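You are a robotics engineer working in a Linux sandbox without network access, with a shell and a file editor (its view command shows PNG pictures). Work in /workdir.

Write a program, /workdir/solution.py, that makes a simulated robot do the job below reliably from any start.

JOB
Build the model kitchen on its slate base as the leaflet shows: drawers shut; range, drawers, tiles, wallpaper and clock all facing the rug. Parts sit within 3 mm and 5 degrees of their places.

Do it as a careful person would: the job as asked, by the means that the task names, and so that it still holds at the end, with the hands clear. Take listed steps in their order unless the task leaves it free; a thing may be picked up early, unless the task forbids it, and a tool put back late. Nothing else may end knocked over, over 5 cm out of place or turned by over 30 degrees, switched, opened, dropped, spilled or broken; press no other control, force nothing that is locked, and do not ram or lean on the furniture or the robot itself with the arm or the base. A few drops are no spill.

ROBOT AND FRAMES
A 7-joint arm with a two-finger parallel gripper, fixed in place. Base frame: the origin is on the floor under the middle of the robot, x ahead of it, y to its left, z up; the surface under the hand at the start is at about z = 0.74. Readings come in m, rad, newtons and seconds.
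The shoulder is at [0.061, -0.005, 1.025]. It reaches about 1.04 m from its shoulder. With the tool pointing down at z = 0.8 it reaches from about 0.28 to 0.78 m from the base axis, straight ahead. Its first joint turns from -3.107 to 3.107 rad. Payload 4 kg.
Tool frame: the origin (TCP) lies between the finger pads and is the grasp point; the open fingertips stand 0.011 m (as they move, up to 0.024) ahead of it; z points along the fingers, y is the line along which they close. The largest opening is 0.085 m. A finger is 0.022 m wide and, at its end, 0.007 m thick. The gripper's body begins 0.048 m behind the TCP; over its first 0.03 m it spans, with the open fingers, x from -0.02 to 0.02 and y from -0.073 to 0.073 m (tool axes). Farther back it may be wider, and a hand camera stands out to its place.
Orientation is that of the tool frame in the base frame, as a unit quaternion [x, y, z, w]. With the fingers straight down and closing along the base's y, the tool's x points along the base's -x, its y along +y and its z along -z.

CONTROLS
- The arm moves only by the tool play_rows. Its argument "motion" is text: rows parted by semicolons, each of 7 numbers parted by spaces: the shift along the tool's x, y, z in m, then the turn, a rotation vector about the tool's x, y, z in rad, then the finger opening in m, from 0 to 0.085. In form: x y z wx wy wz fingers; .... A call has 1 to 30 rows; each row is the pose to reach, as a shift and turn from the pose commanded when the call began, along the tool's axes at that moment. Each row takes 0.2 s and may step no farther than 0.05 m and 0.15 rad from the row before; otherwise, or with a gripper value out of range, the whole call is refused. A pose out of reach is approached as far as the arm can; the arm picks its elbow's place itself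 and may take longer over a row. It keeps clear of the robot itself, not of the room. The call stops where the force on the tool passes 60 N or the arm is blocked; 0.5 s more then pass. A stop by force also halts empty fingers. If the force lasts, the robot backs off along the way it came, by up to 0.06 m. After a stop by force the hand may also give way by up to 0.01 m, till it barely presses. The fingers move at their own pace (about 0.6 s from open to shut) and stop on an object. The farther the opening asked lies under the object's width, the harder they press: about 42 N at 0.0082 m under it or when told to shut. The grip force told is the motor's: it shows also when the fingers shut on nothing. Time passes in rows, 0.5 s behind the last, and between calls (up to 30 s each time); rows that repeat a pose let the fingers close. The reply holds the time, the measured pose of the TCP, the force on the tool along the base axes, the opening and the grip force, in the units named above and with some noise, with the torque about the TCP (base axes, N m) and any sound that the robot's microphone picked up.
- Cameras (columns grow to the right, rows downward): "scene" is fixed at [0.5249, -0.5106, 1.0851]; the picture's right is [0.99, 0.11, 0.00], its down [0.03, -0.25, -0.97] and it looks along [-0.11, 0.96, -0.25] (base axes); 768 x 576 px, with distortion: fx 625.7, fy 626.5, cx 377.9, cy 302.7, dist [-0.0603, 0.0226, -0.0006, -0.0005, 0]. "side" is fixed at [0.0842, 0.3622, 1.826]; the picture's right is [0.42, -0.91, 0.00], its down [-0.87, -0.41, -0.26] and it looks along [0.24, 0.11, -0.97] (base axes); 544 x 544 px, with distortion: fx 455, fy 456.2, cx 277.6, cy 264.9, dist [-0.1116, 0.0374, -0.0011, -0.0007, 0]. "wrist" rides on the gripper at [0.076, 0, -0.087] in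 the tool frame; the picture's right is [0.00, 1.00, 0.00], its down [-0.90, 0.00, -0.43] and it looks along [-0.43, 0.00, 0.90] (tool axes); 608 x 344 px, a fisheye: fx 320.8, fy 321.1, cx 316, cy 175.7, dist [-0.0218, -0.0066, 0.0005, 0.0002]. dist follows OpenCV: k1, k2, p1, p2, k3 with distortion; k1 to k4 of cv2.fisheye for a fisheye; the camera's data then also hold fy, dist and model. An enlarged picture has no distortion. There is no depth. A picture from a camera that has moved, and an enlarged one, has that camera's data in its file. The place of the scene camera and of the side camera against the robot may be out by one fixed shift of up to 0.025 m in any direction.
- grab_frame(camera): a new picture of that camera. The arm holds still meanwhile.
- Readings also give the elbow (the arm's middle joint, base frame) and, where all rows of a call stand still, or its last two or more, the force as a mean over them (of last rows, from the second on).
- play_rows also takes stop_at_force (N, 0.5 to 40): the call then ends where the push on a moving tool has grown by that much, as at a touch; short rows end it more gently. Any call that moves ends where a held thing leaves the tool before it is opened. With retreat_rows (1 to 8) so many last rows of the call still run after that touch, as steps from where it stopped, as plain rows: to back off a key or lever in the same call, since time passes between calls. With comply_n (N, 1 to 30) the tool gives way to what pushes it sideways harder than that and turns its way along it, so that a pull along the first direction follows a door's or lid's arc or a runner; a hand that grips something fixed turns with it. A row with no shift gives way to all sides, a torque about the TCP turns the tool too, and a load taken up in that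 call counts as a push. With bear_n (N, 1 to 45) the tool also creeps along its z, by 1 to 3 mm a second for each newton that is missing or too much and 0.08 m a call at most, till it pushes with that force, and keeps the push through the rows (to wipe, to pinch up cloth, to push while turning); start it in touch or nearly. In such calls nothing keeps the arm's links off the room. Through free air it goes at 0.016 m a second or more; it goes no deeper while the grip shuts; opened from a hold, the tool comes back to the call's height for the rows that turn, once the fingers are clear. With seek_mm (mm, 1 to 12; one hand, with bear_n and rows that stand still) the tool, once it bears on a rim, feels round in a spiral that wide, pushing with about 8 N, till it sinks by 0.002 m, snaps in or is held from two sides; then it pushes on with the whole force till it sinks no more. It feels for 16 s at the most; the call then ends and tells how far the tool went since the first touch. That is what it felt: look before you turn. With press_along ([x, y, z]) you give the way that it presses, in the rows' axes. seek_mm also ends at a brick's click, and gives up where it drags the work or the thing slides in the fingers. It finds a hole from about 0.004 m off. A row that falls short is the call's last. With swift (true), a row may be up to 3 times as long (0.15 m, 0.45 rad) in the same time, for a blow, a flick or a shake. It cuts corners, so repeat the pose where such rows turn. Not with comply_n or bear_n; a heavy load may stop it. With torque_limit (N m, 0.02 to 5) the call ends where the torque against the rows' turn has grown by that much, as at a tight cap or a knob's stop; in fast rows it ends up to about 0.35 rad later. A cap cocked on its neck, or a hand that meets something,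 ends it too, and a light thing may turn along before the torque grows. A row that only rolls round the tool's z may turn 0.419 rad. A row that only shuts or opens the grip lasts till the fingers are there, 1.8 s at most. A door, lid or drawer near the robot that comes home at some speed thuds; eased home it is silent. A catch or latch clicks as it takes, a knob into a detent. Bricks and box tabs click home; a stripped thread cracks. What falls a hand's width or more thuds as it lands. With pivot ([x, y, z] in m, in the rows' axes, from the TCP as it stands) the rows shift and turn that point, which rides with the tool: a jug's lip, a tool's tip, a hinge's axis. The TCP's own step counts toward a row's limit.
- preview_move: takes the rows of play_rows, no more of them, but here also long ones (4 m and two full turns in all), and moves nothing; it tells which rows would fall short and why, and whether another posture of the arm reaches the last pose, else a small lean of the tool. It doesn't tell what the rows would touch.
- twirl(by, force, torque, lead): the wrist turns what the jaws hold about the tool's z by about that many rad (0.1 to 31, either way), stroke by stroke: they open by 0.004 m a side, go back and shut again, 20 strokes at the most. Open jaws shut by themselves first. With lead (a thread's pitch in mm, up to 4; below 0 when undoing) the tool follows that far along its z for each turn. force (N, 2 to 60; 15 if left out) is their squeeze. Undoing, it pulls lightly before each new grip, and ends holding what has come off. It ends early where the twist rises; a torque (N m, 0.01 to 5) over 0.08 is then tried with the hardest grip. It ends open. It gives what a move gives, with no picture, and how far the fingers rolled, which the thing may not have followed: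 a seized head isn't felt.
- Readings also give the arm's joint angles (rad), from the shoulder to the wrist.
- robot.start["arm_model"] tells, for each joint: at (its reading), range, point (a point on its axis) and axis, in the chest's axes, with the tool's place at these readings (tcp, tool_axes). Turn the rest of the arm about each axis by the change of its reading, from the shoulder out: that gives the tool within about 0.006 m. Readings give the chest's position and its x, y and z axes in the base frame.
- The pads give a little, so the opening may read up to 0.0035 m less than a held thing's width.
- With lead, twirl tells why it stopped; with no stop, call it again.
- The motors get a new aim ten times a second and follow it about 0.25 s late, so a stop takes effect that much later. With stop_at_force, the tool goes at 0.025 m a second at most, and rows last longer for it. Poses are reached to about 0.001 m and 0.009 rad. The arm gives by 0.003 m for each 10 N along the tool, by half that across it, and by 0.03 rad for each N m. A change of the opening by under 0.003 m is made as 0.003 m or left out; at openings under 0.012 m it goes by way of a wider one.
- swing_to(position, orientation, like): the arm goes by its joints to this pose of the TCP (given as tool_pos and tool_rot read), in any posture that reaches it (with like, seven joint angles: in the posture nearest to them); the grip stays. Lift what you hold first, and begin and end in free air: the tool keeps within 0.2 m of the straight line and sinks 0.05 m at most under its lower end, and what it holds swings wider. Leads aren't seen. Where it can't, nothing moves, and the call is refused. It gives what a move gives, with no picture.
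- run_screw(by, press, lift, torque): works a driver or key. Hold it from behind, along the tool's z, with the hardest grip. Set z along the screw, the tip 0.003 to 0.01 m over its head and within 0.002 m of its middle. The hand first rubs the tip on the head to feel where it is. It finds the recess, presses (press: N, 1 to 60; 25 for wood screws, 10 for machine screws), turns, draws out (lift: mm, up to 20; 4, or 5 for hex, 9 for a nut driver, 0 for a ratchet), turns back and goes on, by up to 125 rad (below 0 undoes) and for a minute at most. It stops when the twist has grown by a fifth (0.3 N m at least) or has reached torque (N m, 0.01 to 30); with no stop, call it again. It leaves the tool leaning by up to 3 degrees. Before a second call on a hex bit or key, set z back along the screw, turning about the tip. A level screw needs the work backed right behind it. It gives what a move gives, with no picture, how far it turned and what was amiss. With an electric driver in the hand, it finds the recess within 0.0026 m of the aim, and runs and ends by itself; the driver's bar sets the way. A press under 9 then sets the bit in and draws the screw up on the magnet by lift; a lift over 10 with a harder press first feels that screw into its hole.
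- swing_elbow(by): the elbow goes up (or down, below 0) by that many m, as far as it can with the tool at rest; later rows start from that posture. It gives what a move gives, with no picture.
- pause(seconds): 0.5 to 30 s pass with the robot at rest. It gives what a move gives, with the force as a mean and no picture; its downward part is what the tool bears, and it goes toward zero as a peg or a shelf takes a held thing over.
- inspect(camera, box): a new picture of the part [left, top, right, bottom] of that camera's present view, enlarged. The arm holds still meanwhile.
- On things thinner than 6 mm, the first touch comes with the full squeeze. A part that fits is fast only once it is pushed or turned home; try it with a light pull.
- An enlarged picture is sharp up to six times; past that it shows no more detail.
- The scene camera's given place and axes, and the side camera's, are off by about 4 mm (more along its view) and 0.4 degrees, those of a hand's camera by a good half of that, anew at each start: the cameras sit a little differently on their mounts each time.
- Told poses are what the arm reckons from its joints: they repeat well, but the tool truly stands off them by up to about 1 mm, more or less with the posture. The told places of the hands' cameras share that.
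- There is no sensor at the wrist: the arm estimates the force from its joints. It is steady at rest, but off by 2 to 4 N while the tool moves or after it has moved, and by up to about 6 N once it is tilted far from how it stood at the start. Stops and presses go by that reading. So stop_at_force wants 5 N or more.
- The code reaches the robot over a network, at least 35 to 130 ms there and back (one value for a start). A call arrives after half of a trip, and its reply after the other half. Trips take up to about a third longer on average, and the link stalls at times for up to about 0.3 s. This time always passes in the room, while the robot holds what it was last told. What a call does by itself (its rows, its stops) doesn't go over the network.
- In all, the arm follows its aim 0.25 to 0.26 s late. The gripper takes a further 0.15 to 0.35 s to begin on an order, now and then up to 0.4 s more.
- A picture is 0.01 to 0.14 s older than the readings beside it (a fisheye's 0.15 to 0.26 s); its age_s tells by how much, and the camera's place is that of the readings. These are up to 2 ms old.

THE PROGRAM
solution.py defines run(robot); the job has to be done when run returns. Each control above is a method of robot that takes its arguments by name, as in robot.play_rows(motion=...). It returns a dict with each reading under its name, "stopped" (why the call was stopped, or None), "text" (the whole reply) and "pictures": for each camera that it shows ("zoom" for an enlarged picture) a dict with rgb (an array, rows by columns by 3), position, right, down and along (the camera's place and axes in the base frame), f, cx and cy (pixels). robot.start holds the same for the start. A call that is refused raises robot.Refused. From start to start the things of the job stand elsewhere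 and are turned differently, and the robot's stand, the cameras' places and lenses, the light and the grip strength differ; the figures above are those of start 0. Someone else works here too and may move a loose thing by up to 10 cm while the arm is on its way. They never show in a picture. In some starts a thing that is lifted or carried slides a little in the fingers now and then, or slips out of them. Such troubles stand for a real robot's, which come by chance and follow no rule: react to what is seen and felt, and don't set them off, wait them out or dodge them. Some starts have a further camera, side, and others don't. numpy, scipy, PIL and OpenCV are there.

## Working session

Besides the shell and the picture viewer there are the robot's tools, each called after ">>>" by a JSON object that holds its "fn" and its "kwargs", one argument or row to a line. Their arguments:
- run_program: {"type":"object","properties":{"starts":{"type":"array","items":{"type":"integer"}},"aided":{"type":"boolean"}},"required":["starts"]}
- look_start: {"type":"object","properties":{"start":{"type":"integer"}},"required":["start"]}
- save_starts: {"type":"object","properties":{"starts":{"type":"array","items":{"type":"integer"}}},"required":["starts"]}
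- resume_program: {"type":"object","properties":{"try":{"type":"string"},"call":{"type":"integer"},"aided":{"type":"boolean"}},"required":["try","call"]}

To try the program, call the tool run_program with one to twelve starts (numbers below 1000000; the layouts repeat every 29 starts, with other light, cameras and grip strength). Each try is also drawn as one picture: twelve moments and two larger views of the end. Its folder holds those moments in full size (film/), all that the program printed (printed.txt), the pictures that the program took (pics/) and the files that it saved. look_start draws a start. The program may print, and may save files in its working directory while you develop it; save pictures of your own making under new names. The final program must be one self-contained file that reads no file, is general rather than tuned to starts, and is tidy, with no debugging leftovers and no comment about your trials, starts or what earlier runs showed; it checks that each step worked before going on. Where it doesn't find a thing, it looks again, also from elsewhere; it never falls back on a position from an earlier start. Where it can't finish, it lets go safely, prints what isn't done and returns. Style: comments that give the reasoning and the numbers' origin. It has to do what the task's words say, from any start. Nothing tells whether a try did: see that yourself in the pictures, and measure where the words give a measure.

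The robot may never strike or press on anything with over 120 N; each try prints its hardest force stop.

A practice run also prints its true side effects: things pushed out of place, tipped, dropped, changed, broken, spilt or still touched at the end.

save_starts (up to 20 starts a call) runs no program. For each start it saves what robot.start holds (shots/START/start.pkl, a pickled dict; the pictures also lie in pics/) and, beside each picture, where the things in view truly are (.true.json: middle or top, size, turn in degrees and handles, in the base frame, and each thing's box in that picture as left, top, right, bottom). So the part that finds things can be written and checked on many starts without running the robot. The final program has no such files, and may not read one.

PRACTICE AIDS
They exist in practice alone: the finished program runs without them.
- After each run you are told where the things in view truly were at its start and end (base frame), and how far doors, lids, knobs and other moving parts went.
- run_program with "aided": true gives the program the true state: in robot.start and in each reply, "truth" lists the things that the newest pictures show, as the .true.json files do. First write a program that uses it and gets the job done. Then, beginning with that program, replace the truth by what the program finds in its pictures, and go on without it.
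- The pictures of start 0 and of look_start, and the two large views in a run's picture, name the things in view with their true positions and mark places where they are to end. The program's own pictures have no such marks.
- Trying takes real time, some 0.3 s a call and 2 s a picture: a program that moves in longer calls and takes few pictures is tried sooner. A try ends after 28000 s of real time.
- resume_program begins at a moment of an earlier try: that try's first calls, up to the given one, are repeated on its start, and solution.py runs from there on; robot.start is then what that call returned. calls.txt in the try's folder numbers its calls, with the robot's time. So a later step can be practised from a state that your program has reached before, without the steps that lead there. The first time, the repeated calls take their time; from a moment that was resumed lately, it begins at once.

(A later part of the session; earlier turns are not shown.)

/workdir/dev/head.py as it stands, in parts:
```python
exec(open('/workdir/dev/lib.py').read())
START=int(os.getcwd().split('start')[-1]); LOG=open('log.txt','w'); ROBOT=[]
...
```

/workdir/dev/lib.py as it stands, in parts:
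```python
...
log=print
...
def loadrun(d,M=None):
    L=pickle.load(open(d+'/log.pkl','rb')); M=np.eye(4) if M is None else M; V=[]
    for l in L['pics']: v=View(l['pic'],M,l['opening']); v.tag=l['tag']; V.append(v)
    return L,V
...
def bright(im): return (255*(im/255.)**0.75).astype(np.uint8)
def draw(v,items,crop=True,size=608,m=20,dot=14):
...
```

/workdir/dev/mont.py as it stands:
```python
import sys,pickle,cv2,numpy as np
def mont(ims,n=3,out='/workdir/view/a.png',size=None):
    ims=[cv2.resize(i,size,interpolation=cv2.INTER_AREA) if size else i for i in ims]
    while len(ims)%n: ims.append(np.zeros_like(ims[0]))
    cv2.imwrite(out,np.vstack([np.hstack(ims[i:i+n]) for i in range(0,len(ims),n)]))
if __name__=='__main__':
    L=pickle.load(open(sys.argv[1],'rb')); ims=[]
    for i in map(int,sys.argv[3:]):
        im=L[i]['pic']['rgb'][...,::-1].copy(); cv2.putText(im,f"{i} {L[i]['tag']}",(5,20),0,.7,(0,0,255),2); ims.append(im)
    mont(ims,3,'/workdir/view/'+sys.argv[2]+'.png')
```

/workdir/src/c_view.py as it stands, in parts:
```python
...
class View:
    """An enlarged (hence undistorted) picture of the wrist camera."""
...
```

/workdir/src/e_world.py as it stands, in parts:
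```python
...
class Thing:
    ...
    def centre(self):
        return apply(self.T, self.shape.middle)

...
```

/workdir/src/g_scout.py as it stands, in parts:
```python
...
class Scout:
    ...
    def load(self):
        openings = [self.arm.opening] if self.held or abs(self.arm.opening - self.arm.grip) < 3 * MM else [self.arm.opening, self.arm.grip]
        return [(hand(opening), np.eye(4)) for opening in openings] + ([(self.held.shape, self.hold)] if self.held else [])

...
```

```bash
cd /workdir && sed -n '/COMPARE/,$p' runs/021_start16/log.txt
```

```text
[250] COMPARE []
[250] missing []
[250] CHECKPOINT stock 152
[250] === 0 carcass
[260]   fit carcass 0.84 1035 [-0.43  0.05 -0.  ] 0.3
[260]   fit carcass 0.67 1034 [-0.29  0.17 -0.  ] 0.3
[260] plan carcass 0.05 [ 0.    0.   62.44] [ 0.  0. -1.] 0.078 0.07
[267]   fit carcass 0.89 338 [ 0.05 -0.12 -0.  ] -0.3
[267]   fit carcass 0.93 338 [-0.12 -0.26 -0.56] -0.3
[269]   fit carcass 0.87 342 [-0.06  0.04  0.  ] 0.0
[269]   fit carcass 0.90 680 [-0.02  0.03  0.04] 0.0
[272]   fit carcass 0.88 346 [ 0.2   0.31 -0.  ] 0.1
[272]   fit carcass 0.86 1025 [-0.03  0.04 -0.15] 0.0
[275]   fit carcass 0.85 309 [ 0.86 -0.38  0.  ] 0.5
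[275]   gripped 58.0 58.0 29.6 [-1.26  0.32 -0.18]
[275]   hold [-0.05 -0.03 -0.19] [ 0.07  0.12 -0.33]
[277]   held 0.89 [ 0.01  0.   -0.04] [-0.01 -0.01  0.01] 58.0
[281]   fit base 0.90 1933 [-0.21  0.12  0.55] -0.0
[283]   fit base 0.82 3677 [ 0.09  0.09 -0.13] 0.0
[285]   fit base 0.82 5163 [0.03 0.04 0.03] 0.0
[286]   held 0.85 [ 0.16  0.02 -0.15] [-0.01  0.09 -0.01] 58.0
[289]   lowered [-0.18 -0.16 -0.41] [-2.47 -1.17  2.08]
[294]   fit carcass 0.87 564 [ 0.08 -0.18  0.13] 0.1
[294] BUILT 0 carcass [ 0.   -0.23 -0.28] 0.1
[294] CHECKPOINT 0 196
[294] === 1 carcass
[304]   fit carcass 0.90 1045 [-0.24  0.41  0.  ] -0.0
[304]   fit carcass 0.69 1045 [-0.2   0.39 -0.  ] -0.0
[304] plan carcass 0.07 [ 0.    0.   62.44] [ 0.  0. -1.] 0.078 0.07
[309]   fit carcass 0.91 338 [-0.03 -0.01 -0.  ] 0.0
[309]   fit carcass 0.94 338 [ 0.12 -0.13 -0.5 ] 0.0
[311]   fit carcass 0.92 342 [ 0.09  0.02 -0.  ] 0.0
[311]   fit carcass 0.92 680 [ 0.05  0.   -0.03] -0.0
[314]   fit carcass 0.90 345 [0.11 0.25 0.  ] 0.0
[314]   fit carcass 0.90 1025 [0.01 0.09 0.06] 0.0
[317]   fit carcass 0.87 311 [-0.16 -0.26  0.  ] 0.1
[317]   gripped 58.0 58.0 35.9 [-0.56  0.4  -0.96]
[317]   hold [-0.81  0.    0.11] [-0.03 -0.02 -0.2 ]
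[320]   held 0.91 [-0.12 -0.03  0.04] [ 0.04 -0.06  0.01] 58.0
[327]   fit base 0.91 1895 [-0.   -0.07 -0.17] 0.0
[329]   fit base 0.89 3521 [ 0.05  0.06 -0.05] 0.0
[331]   fit base 0.90 4907 [-0.02 -0.01 -0.09] 0.0
[333]   held 0.87 [ 0.15 -0.05  0.04] [0.03 0.3  0.  ] 58.0
[335]   lowered [-0.02 -0.06 -0.03] [-0.52  0.42  1.08]
[340]   fit carcass 0.91 564 [ 0.08 -0.23 -0.43] -0.1
[340] BUILT 1 carcass [ 0.2  -0.17 -0.46] -0.0
[340] CHECKPOINT 1 240
[340] === 2 drawer
[360]   fit drawer 0.83 852 [0.03 0.09 0.  ] -0.0
[360] plan drawer 0.64 [  0.   -19.34  24.13] [ 0.    0.26 -0.97] 0.0746 0.0666
[362]   fit drawer 0.94 433 [-0.16 -0.09 -0.  ] 0.0
[362]   fit drawer 0.94 433 [-0.18 -0.1  -0.15] 0.0
[364]   fit drawer 0.90 435 [-0.08  0.51 -0.  ] 0.0
[364]   fit drawer 0.84 867 [-0.07  0.17 -0.38] 0.1
[367]   fit drawer 0.88 433 [0.16 0.15 0.  ] 0.0
[367]   fit drawer 0.85 1301 [0.05 0.08 0.12] -0.0
[370]   fit drawer 0.87 420 [ 1.86 -0.66  0.  ] 0.1
[370]   gripped 54.9 54.6 30.7 [ 0.2  -0.02  0.93]
[370]   hold [-0.93 -0.16 -0.52] [ 0.28 -0.01  0.22]
[372]   held 0.89 [ 0.09 -0.   -0.15] [-0.    0.56  0.02] 54.9
[379]   fit carcass 0.85 382 [ 0.08 -0.1   0.18] -0.1
[381]   fit carcass 0.84 762 [ 0.04  0.11 -0.25] -0.0
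[383]   fit carcass 0.82 1291 [ 0.01  0.06 -0.08] -0.0
[385]   fit carcass 0.82 1458 [-0.04  0.05 -0.06] -0.0
[386]   held 0.87 [ 0.78  0.   -0.52] [ 0.02  1.85 -0.02] 54.9
[388]   inside 0.004 [ 0.4   0.29 -0.34] [-0.71 -1.39  0.93]
[388]   fit carcass 0.92 183 [-0.    0.08 -0.  ] 0.1
[392]   inside 0.028999999999999984 [ 0.03 -0.51 -0.01] [-0.6  -1.75 -1.4 ]
[392]   fit carcass 0.93 247 [0.13 0.06 0.  ] 0.1
[396]   fit carcass 0.89 482 [0.18 0.18 0.08] 0.2
[396]   fit drawer 0.96 236 [-0.14  0.08 -0.29] -0.0
[400]   pushed [ 1.35  0.1  -0.18] [-2.09 -0.62 -0.83]
[404]   fit carcass 0.84 978 [-0.16 -0.21 -0.09] -0.1
[404]   fit drawer 0.83 248 [-0.41  0.26  0.28] -0.1
[404]   drawer [-0.51  0.15  0.37] carcass [ 0.01 -0.03 -0.19]
[404] BUILT 2 drawer [-0.52  0.16  0.2 ] 0.0
[404] CHECKPOINT 2 300
[404] === 3 drawer
[422]   fit drawer 0.74 852 [-0.37  0.32  0.  ] 0.2
[422] plan drawer 0.49 [  0.   -21.5   21.97] [ 0.  0. -1.] 0.0746 0.0666
[427]   fit drawer 0.84 435 [-0.06  0.03  0.  ] -0.1
[427]   fit drawer 0.84 435 [-0.07  0.05  0.08] -0.1
[429]   fit drawer 0.81 429 [ 0.11  0.29 -0.  ] 0.0
[429]   fit drawer 0.81 863 [ 0.09  0.03 -0.21] 0.0
[432]   fit drawer 0.80 423 [ 0.29 -0.19  0.  ] -0.1
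[432]   fit drawer 0.79 1287 [0.06 0.   0.1 ] -0.0
[434]   fit drawer 0.79 403 [0.42 0.23 0.  ] -0.1
[434]   gripped 54.9 54.6 29.7 [-0.7  -0.03  0.53]
[434]   hold [-0.64  0.09 -0.05] [-0.05  0.37 -0.04]
[436]   held 0.89 [-0.12  0.04  0.45] [ 0.01 -0.19 -0.01] 54.9
[444]   fit carcass 0.90 182 [0.02 0.02 0.12] -0.0
[446]   fit carcass 0.90 359 [-0.01  0.    0.07] -0.0
[448]   fit carcass 0.90 524 [-0.02  0.01 -0.13] -0.0
[450]   fit carcass 0.90 701 [ 0.03 -0.02 -0.05] -0.0
[451]   held 0.66 [ 0.44  0.11 -0.29] [ 0.01  1.76 -0.01] 54.9
[453]   inside 0.004 [-0.65 -0.07 -0.06] [-0.4   0.41 -0.08]
[453]   fit carcass 0.91 247 [-0.01 -0.06  0.  ] -0.0
[456]   inside 0.02899999999999998 [ 0.3  -0.24  0.03] [-1.22  0.3  -0.39]
[456]   fit carcass 0.90 276 [-0.29  0.1   0.  ] -0.0
[461]   fit carcass 0.89 422 [ 0.11  0.06 -0.33] -0.0
[461]   fit drawer 0.89 232 [ 0.48 -0.08 -0.58] 0.1
[465]   pushed [ 0.64  0.35 -0.03] [-3.26 -1.14 -0.88]
[469]   fit carcass 0.84 840 [-0.13 -0.25  0.58] 0.0
[469]   fit drawer 0.72 248 [ 0.27 -0.1   0.52] 0.1
[469]   drawer [ 0.18  0.39 -0.05] carcass [ 0.13 -0.16  0.06]
[469] BUILT 3 drawer [0.23 0.34 0.03] 0.1
[469] CHECKPOINT 3 361
[469] === 4 drawer
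[486]   REPLY out of reach, approached as far as the arm can row 1
[488]   fit drawer 0.82 851 [-0.25  0.44 -0.  ] -0.0
[488] plan drawer 0.43 [  0.   -24.67  23.23] [ 0.   -0.13 -0.99] 0.0746 0.0666
[492]   fit drawer 0.84 434 [ 0.14  0.4  -0.  ] 0.1
[492]   fit drawer 0.89 434 [ 0.2   0.67 -0.89] 0.1
[494]   fit drawer 0.88 425 [-0.31  0.01  0.  ] 0.0
[494]   fit drawer 0.85 860 [-0.1   0.01 -0.04] -0.0
[496]   fit drawer 0.84 417 [-0.16  0.26  0.  ] 0.1
[496]   fit drawer 0.84 1276 [-0.11 -0.04  0.23] 0.1
[499]   fit drawer 0.79 396 [ 1.42 -1.06  0.  ] 0.1
[499]   gripped 54.9 54.6 28.9 [-0.88 -0.4  -1.32]
[499]   hold [-0.6   0.04  1.2 ] [-0.08 -0.03 -0.25]
[500]   REPLY stopped in row 3 the held thing left the tool; the commanded pose is now the measured one
[500]   short stopped in row 3: the held thing left the tool; the commanded pose is now the measured one [0. 0.] [-0.5  1.4 -0.1]
[501] STOP [0.506, 0.691, 0.473, 1.623, -0.538, 0.908, -1.6] [ 0.22  0.66  0.    1.61 -0.16  0.82 -1.91] [ 0.29  0.52  0.85  0.11 -0.06 -2.09] (np.float64(0.0013523402733453573), np.float64(0.001017597401693508))
[501] Traceback (most recent call last):
  File "solution.py", line 8, in run
    b.build(n); checkpoint(b,str(n))
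    ~~~~~~~^^^
  File "/workdir/src/j_build.py", line 169, in build
    plan = self.fetch(place)
  File "/workdir/src/j_build.py", line 97, in fetch
    self.take(thing, plan)
    ~~~~~~~~~^^^^^^^^^^^^^
  File "/workdir/src/i_hand.py", line 74, in take
    self.move([moved(self.arm.aim, STRAIGHT_UP[-1])])
    ~~~~~~~~~^^^^^^^^^^^^^^^^^^^^^^^^^^^^^^^^^^^^^^^^
  File "/workdir/src/g_scout.py", line 32, in move
    raise Trouble(f"the arm stopped ({self.arm.stop})")
<run_path>.Trouble: the arm stopped (stopped in row 3: the held thing left the tool; the commanded pose is now the measured one)
```

```bash
cd /workdir && cat > dev/v.py <<'E'
# usage: v.py rundir idx...   montage of saved views with their fits; no idx: list
exec(open('/workdir/dev/lib.py').read())
K={k.name:k for k in list(globals().values()) if isinstance(k,Kind)}
d='runs/'+sys.argv[1]; L=pickle.load(open(d+'/log.pkl','rb')); P=L['pics']
if len(sys.argv)==2:
    print(' '.join(f"{i}:{l['tag'][:5]}"+(','+l['fits'][-1][0][:4] if 'fits' in l else '') for i,l in enumerate(P))); sys.exit()
ims=[]; plain='p' in sys.argv[2:]; idx=[int(a) for a in sys.argv[2:] if a!='p']
for i in idx:
    l=P[i]; v=View(l['pic'],L['M'],l['opening']); items={} if plain else {n:(K[n].shape,T) for n,T in l.get('fits',[])}
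    im=draw(v,list(items.values()),crop=False,size=500 if len(idx)>4 else 700,dot=12); cv2.putText(im,f"{i} {l['tag']}",(5,20),0,.6,(0,0,255),2); ims.append(im)
mont(ims,3 if len(idx)>4 else 2)
E
python3 dev/v.py 021_start16
```

```text
0:study 1:study,carc 2:take,carc 3:take,carc 4:take,carc 5:take,carc 6:take,carc 7:seat,base 8:seat,base 9:seat,base 10:seat,carc 11:seat 12:seat,carc 13:study 14:study,carc 15:take,carc 16:take,carc 17:take,carc 18:take,carc 19:take,carc 20:seat,base 21:seat,base 22:seat,base 23:seat,carc 24:seat 25:seat,carc 26:study 27:study,draw 28:take,draw 29:take,draw 30:take,draw 31:take,draw 32:take,draw 33:drawe,carc 34:drawe,carc 35:drawe,carc 36:drawe,carc 37:drawe,draw 38:drawe,carc 39:drawe,carc 40:drawe,draw 41:drawe 42:drawe,draw 43:study 44:study,draw 45:take,draw 46:take,draw 47:take,draw 48:take,draw 49:take,draw 50:drawe,carc 51:drawe,carc 52:drawe,carc 53:drawe,carc 54:drawe,draw 55:drawe,carc 56:drawe,carc 57:drawe,draw 58:drawe 59:drawe,draw 60:study 61:study,draw 62:take,draw 63:take,draw 64:take,draw 65:take,draw
```

```bash
cd /workdir && python3 dev/v.py 021_start16 31 36 37 39 40 42 49 54 65
```

```text
(no output)
```

View /workdir/view/a.png

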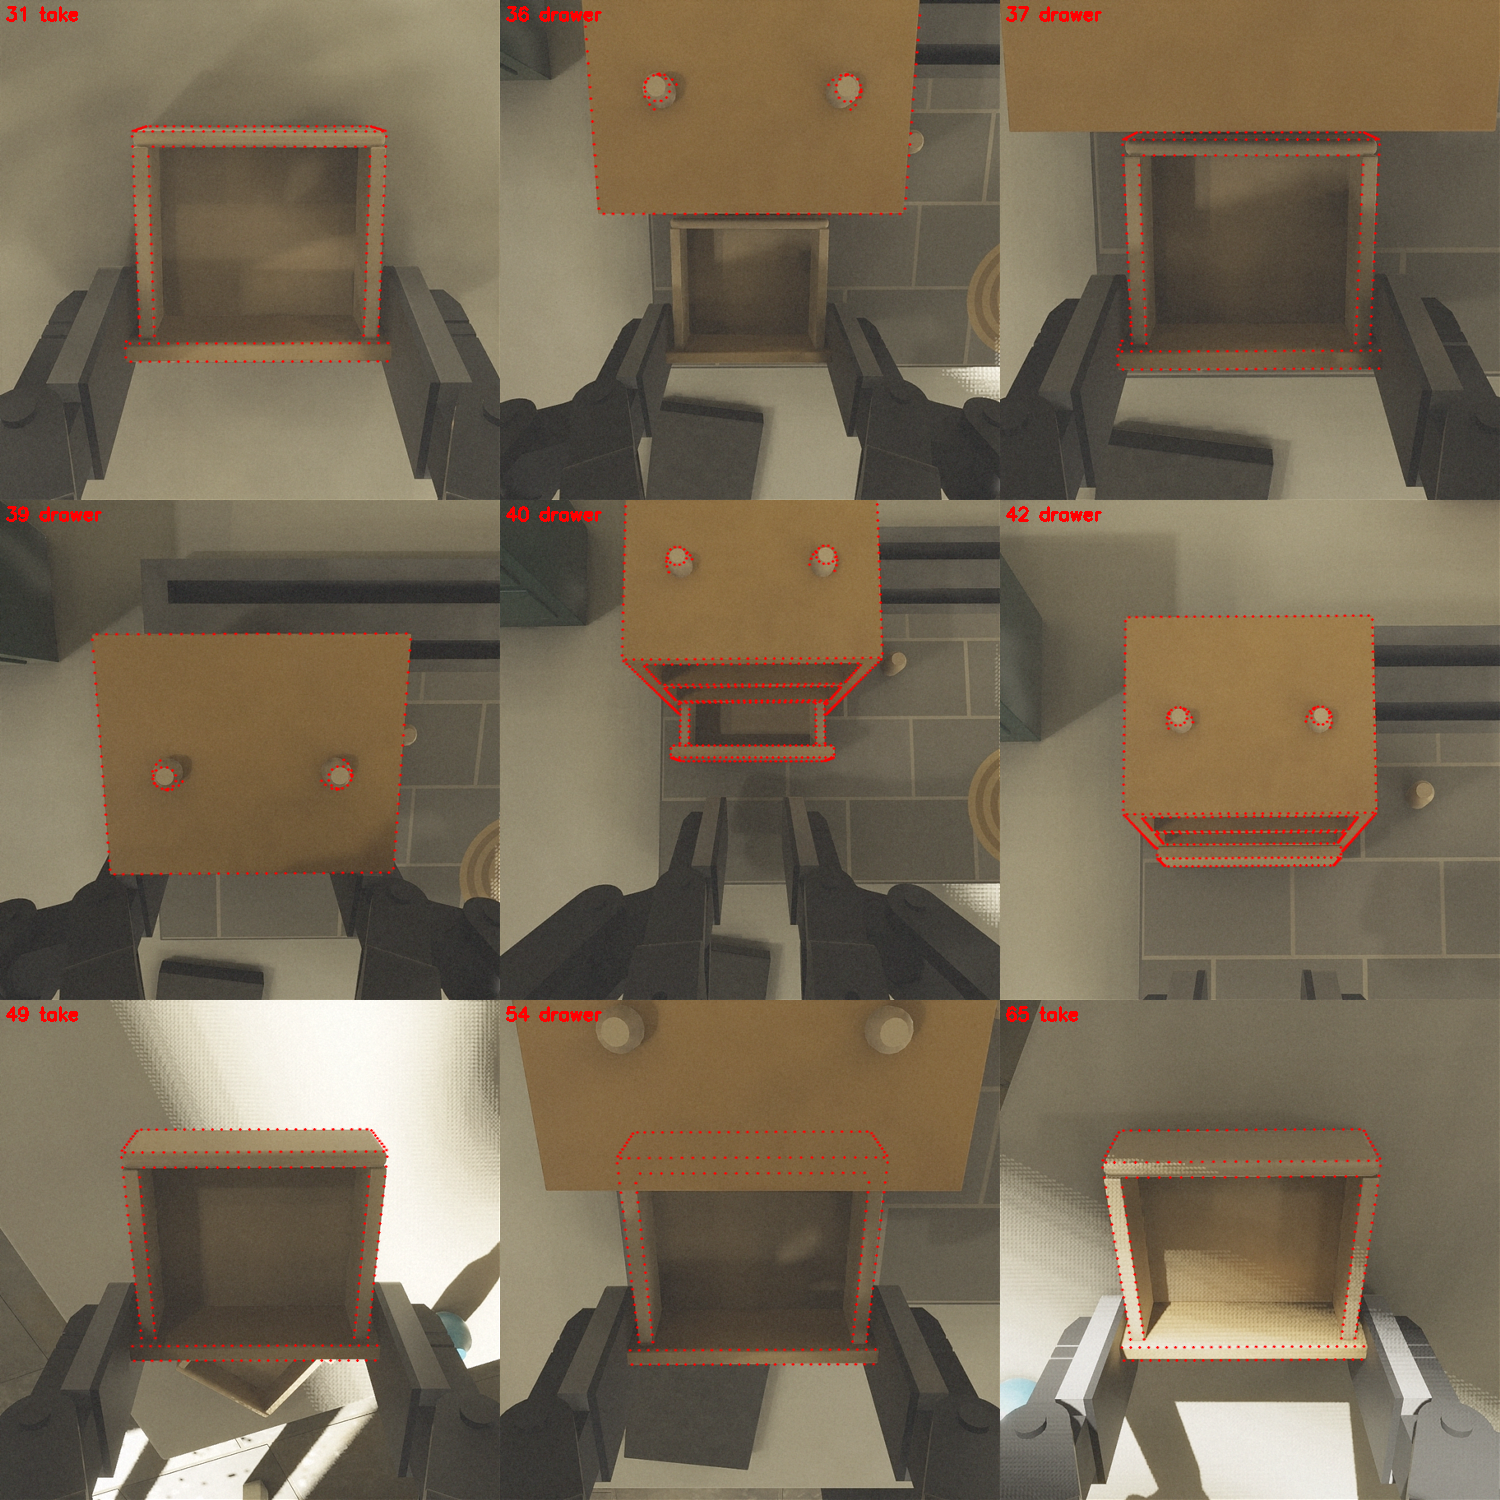

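```bash
cd /workdir && cat > dev/v2.py <<'E'
# warp views into the first one's camera (tool-fixed) and show side by side
exec(open('/workdir/dev/lib.py').read())
L=pickle.load(open('runs/'+sys.argv[1]+'/log.pkl','rb')); P=L['pics']; ims=[]
idx=list(map(int,sys.argv[2:])); V=[View(P[i]['pic'],L['M'],P[i]['opening']) for i in idx]
Kf=lambda v:np.array([[v.f,0,v.centre[0]],[0,v.f,v.centre[1]],[0,0,1]])
for v in V:
    H=np.array([[2.,0,-300],[0,2,-250],[0,0,1]])@Kf(V[0])@np.linalg.inv(Kf(v)); im=bright(bright(cv2.warpPerspective(v.rgb[...,::-1],H,(620,720),flags=cv2.INTER_CUBIC))).copy()
    for y in range(10,720,40): cv2.line(im,(0,y),(620,y),(0,0,255),1)
    ims.append(im)
mont(ims,len(ims))
E
python3 dev/v2.py 021_start16 31 32 37
```

```text
(no output)
```

View /workdir/view/a.png

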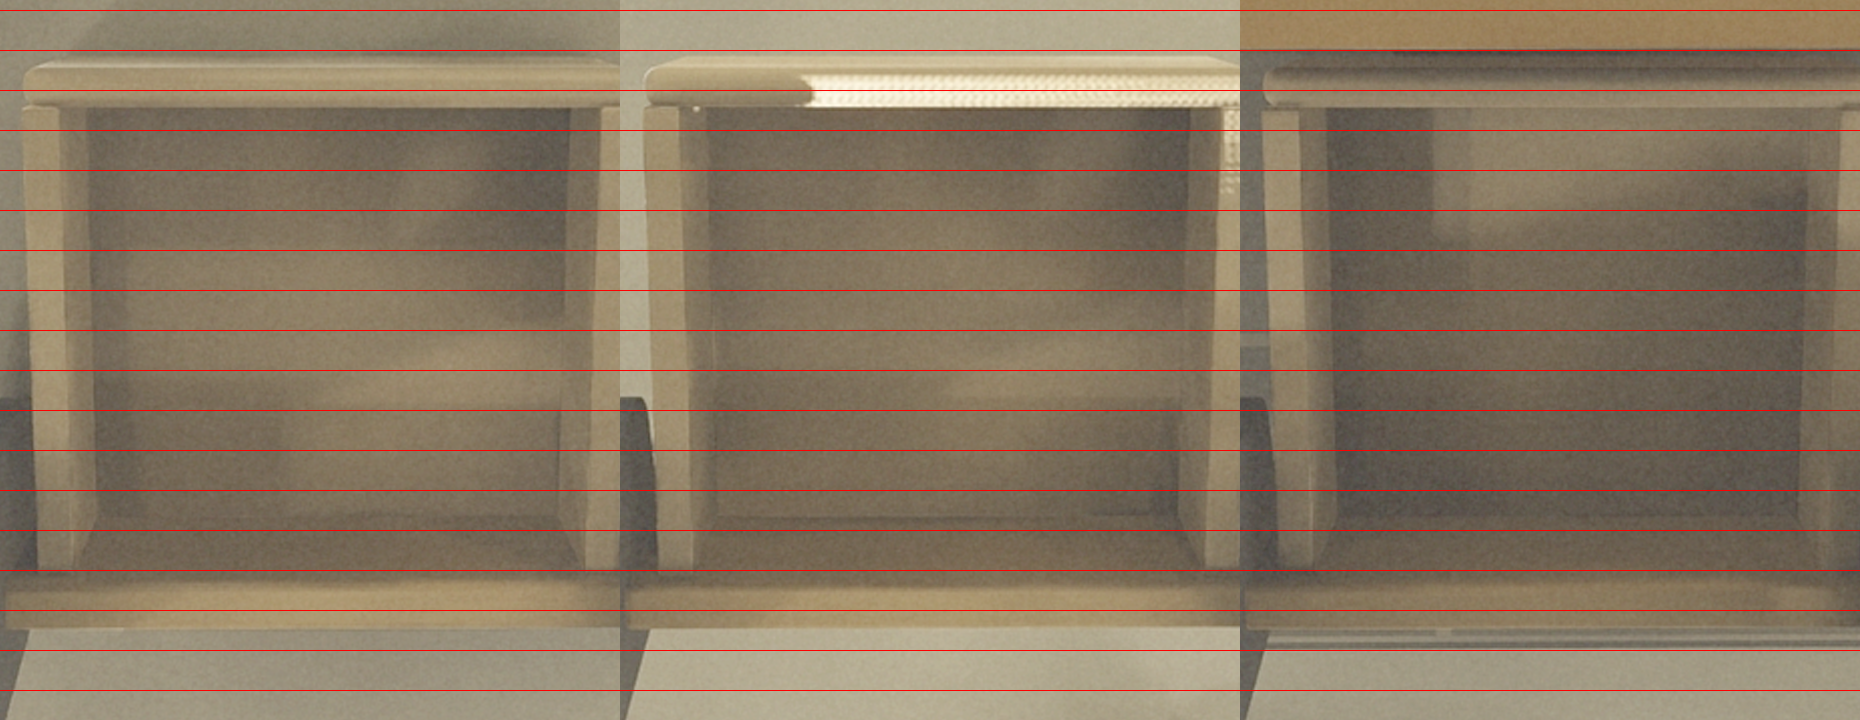

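```bash
cd /workdir && python3 - <<'E'
import pickle
L=pickle.load(open('runs/008_start0/log.pkl','rb'))
print([(i,l.get('tag')) for i,l in enumerate(L)])
E
cat dev/x008.py | head -70
```

```text
[(0, 'carc pre'), (1, 'carc held'), (2, 'carc under'), (3, 'carc under'), (4, 'worktop pre'), (5, 'worktop held'), (6, 'worktop under'), (7, 'worktop under'), (8, 'lid pre'), (9, 'lid held'), (10, 'lid under'), (11, 'lid under'), (12, 'range pre'), (13, 'range held'), (14, 'range under'), (15, 'range under'), (16, 'scone pre'), (17, 'scone held'), (18, 'scone under'), (19, 'scone under'), (20, 'clock pre'), (21, 'clock held'), (22, 'clock under'), (23, 'clock under'), (24, 'plant pre'), (25, 'plant held'), (26, 'plant under'), (27, 'plant under'), (28, 'mantel pre'), (29, 'mantel held'), (30, 'mantel under'), (31, 'mantel under')]
import sys,os
sys.path.insert(0,'/workdir/dev')
from base import *
LOG=open('log.txt','w')
def log(*a): print(*a,file=LOG,flush=True)
def keep(b,r,tag): b.log.append(dict(tag=tag,pic=r['pictures']['zoom'],T=b.T,last={k:v for k,v in b.last.items() if k!='pictures'}))
def look(b,X,half,tag):
    C=b.T@CAM; Xc=C[:3,:3].T@(np.array(X)-C[:3,3]); u=fish(b.wp,Xc); h=min(171,320*half/np.linalg.norm(Xc))
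    u=np.clip(u,h,[608-h,344-h])
    keep(b,b.r.inspect(camera='wrist',box=[int(round(v)) for v in (u[0]-h,u[1]-h,u[0]+h,u[1]+h)]),tag)
def scene(b,P,half,tag):
    sc=b.r.start['pictures']['scene']
    Xc=campose(sc)[:3,:3].T@(P-sc['position']); u=sc['f']*Xc[:2]/Xc[2]+[sc['cx'],sc['cy']]; h=sc['f']*half/Xc[2]
    keep(b,b.r.inspect(camera='scene',box=[int(max(0,v)) for v in (u[0]-h,u[1]-h,u[0]+h,u[1]+h)]),tag)
def tip(g): return 0.0243-(0.0569-np.sqrt(0.05715**2-(g/2-0.005)**2))*0.965
def run(robot):
    b=Bot(robot); np.set_printoptions(precision=2,suppress=True)
    def up(T,z=1.0): H=T.copy(); H[2,3]=z; return H
    def err(T): return np.r_[(b.T[:3,3]-T[:3,3])*1e3,logR(b.T[:3,:3]@T[:3,:3].T)*1e3]
    def do(tag,x,y,yaw,w,ztip,half,ext,tilt=0,test=0):
        R=rz(np.radians(yaw))@np.diag([1,-1,-1])@rotvec([0,-np.radians(tilt),0])
        T=pose(R,np.array([x,y,0.74+ztip])-R[:,2]*tip(w)); g=min(0.085,w+0.02)
        b.go(up(b.T),g)
        if test==2: b.swing(up(T,0.95))
        b.go(up(T,0.92),g); look(b,[x,y,0.75],half*1.3,tag+' pre')
        if test==1:
            H=up(T,0.88)
            for k in range(6): b.go(H,g); log('corr',err(H),b.last['time_s'])
            for k in range(3): b.last=robot.pause(seconds=1); log('pause',err(H))
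            for k in range(6): b.last=robot.play_rows(motion=f'0.0002 0 0 0 0 0 {g}'); log('step',err(H))
        b.go(up(T,T[2,3]+0.02),g); b.go(T,g,step=0.01); log(tag,'at',err(T))
        b.last=robot.play_rows(motion=f'0 0 0 0 0 0 {max(0,w-0.009)}'); g2=max(0,w-0.009)
        log(tag,'grip',b.last['opening'],b.last['grasp_force'],b.last['wrist_force'],err(T))
        b.go(up(T,0.9),g2); look(b,(b.T@[0,0,tip(w)+ztip-ext/2,1])[:3],half*1.3,tag+' held'); b.go(up(T),g2)
        P=np.array([0.5,-0.06,1.0]); z=unit(robot.start['pictures']['scene']['position']-P)
        x_=unit(np.cross(z,[1,0,0])); x_*=np.sign(x_[2]); S=pose(np.array([x_,np.cross(z,x_),z]).T,P)
        b.go(up(pose(rz(0)@np.diag([1,-1,-1]),P)),g2)
        for a in ((0,0),(0.35,0.3)):
            b.go(S@pose(rotvec([0,np.radians(tilt),0])@rotvec([a[0],a[1],0])),g2); b.last=robot.pause(seconds=0.5); scene(b,(b.T@[0,0,tip(w)+ztip,1])[:3],half,tag+' under')
        log(tag,'after',b.last['opening'],b.last['grasp_force'])
        b.go(up(pose(rz(0)@np.diag([1,-1,-1]),P)),g2)
        b.go(up(T),g2); b.go(up(T,T[2,3]+0.01),g2); b.go(T,g2,step=0.005); b.go(T,g); b.go(up(T),g)
    b.swing(pose(rz(0.7)@np.diag([1,-1,-1]),[0.35,0.35,1.0]))
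    do('carc',.2404,.398,44.2,.058,.045,.04,.07,test=1)
    do('worktop',.1372,.5702,42.9,.058,.001,.04,.008)
    do('lid',.0736,.6164,60,.031,.001,.025,.01)
    do('range',.2524,.6153,-35.55,.050,.05,.08,.07)
    do('scone',.5169,.254,0,.034,.001,.025,.015)
    do('clock',.5146,.184,-35.5,.028,.012,.025,.03)
    do('plant',.6594,.2432,20,.019,.006,.025,.03)
    do('mantel',.4655,.5406,-53.5,.020,.002,.115,.013)
    pickle.dump(b.log,open('log.pkl','wb'))
```

```bash
cd /workdir && python3 - <<'E'
import pickle,cv2,sys,numpy as np
sys.path.insert(0,'dev')
from mont import mont
L=pickle.load(open('runs/008_start0/log.pkl','rb'))
ims=[]
for i in (2,6,10,14,18,22,30,31,7):
    im=L[i]['pic']['rgb'][...,::-1]; im=(255*(im/255.)**0.5).astype(np.uint8); im=cv2.resize(im,(520,520),interpolation=cv2.INTER_CUBIC).copy(); cv2.putText(im,f"{i} {L[i]['tag']}",(5,20),0,.7,(0,0,255),2); ims.append(im)
mont(ims,3)
E
```

```text
(no output)
```

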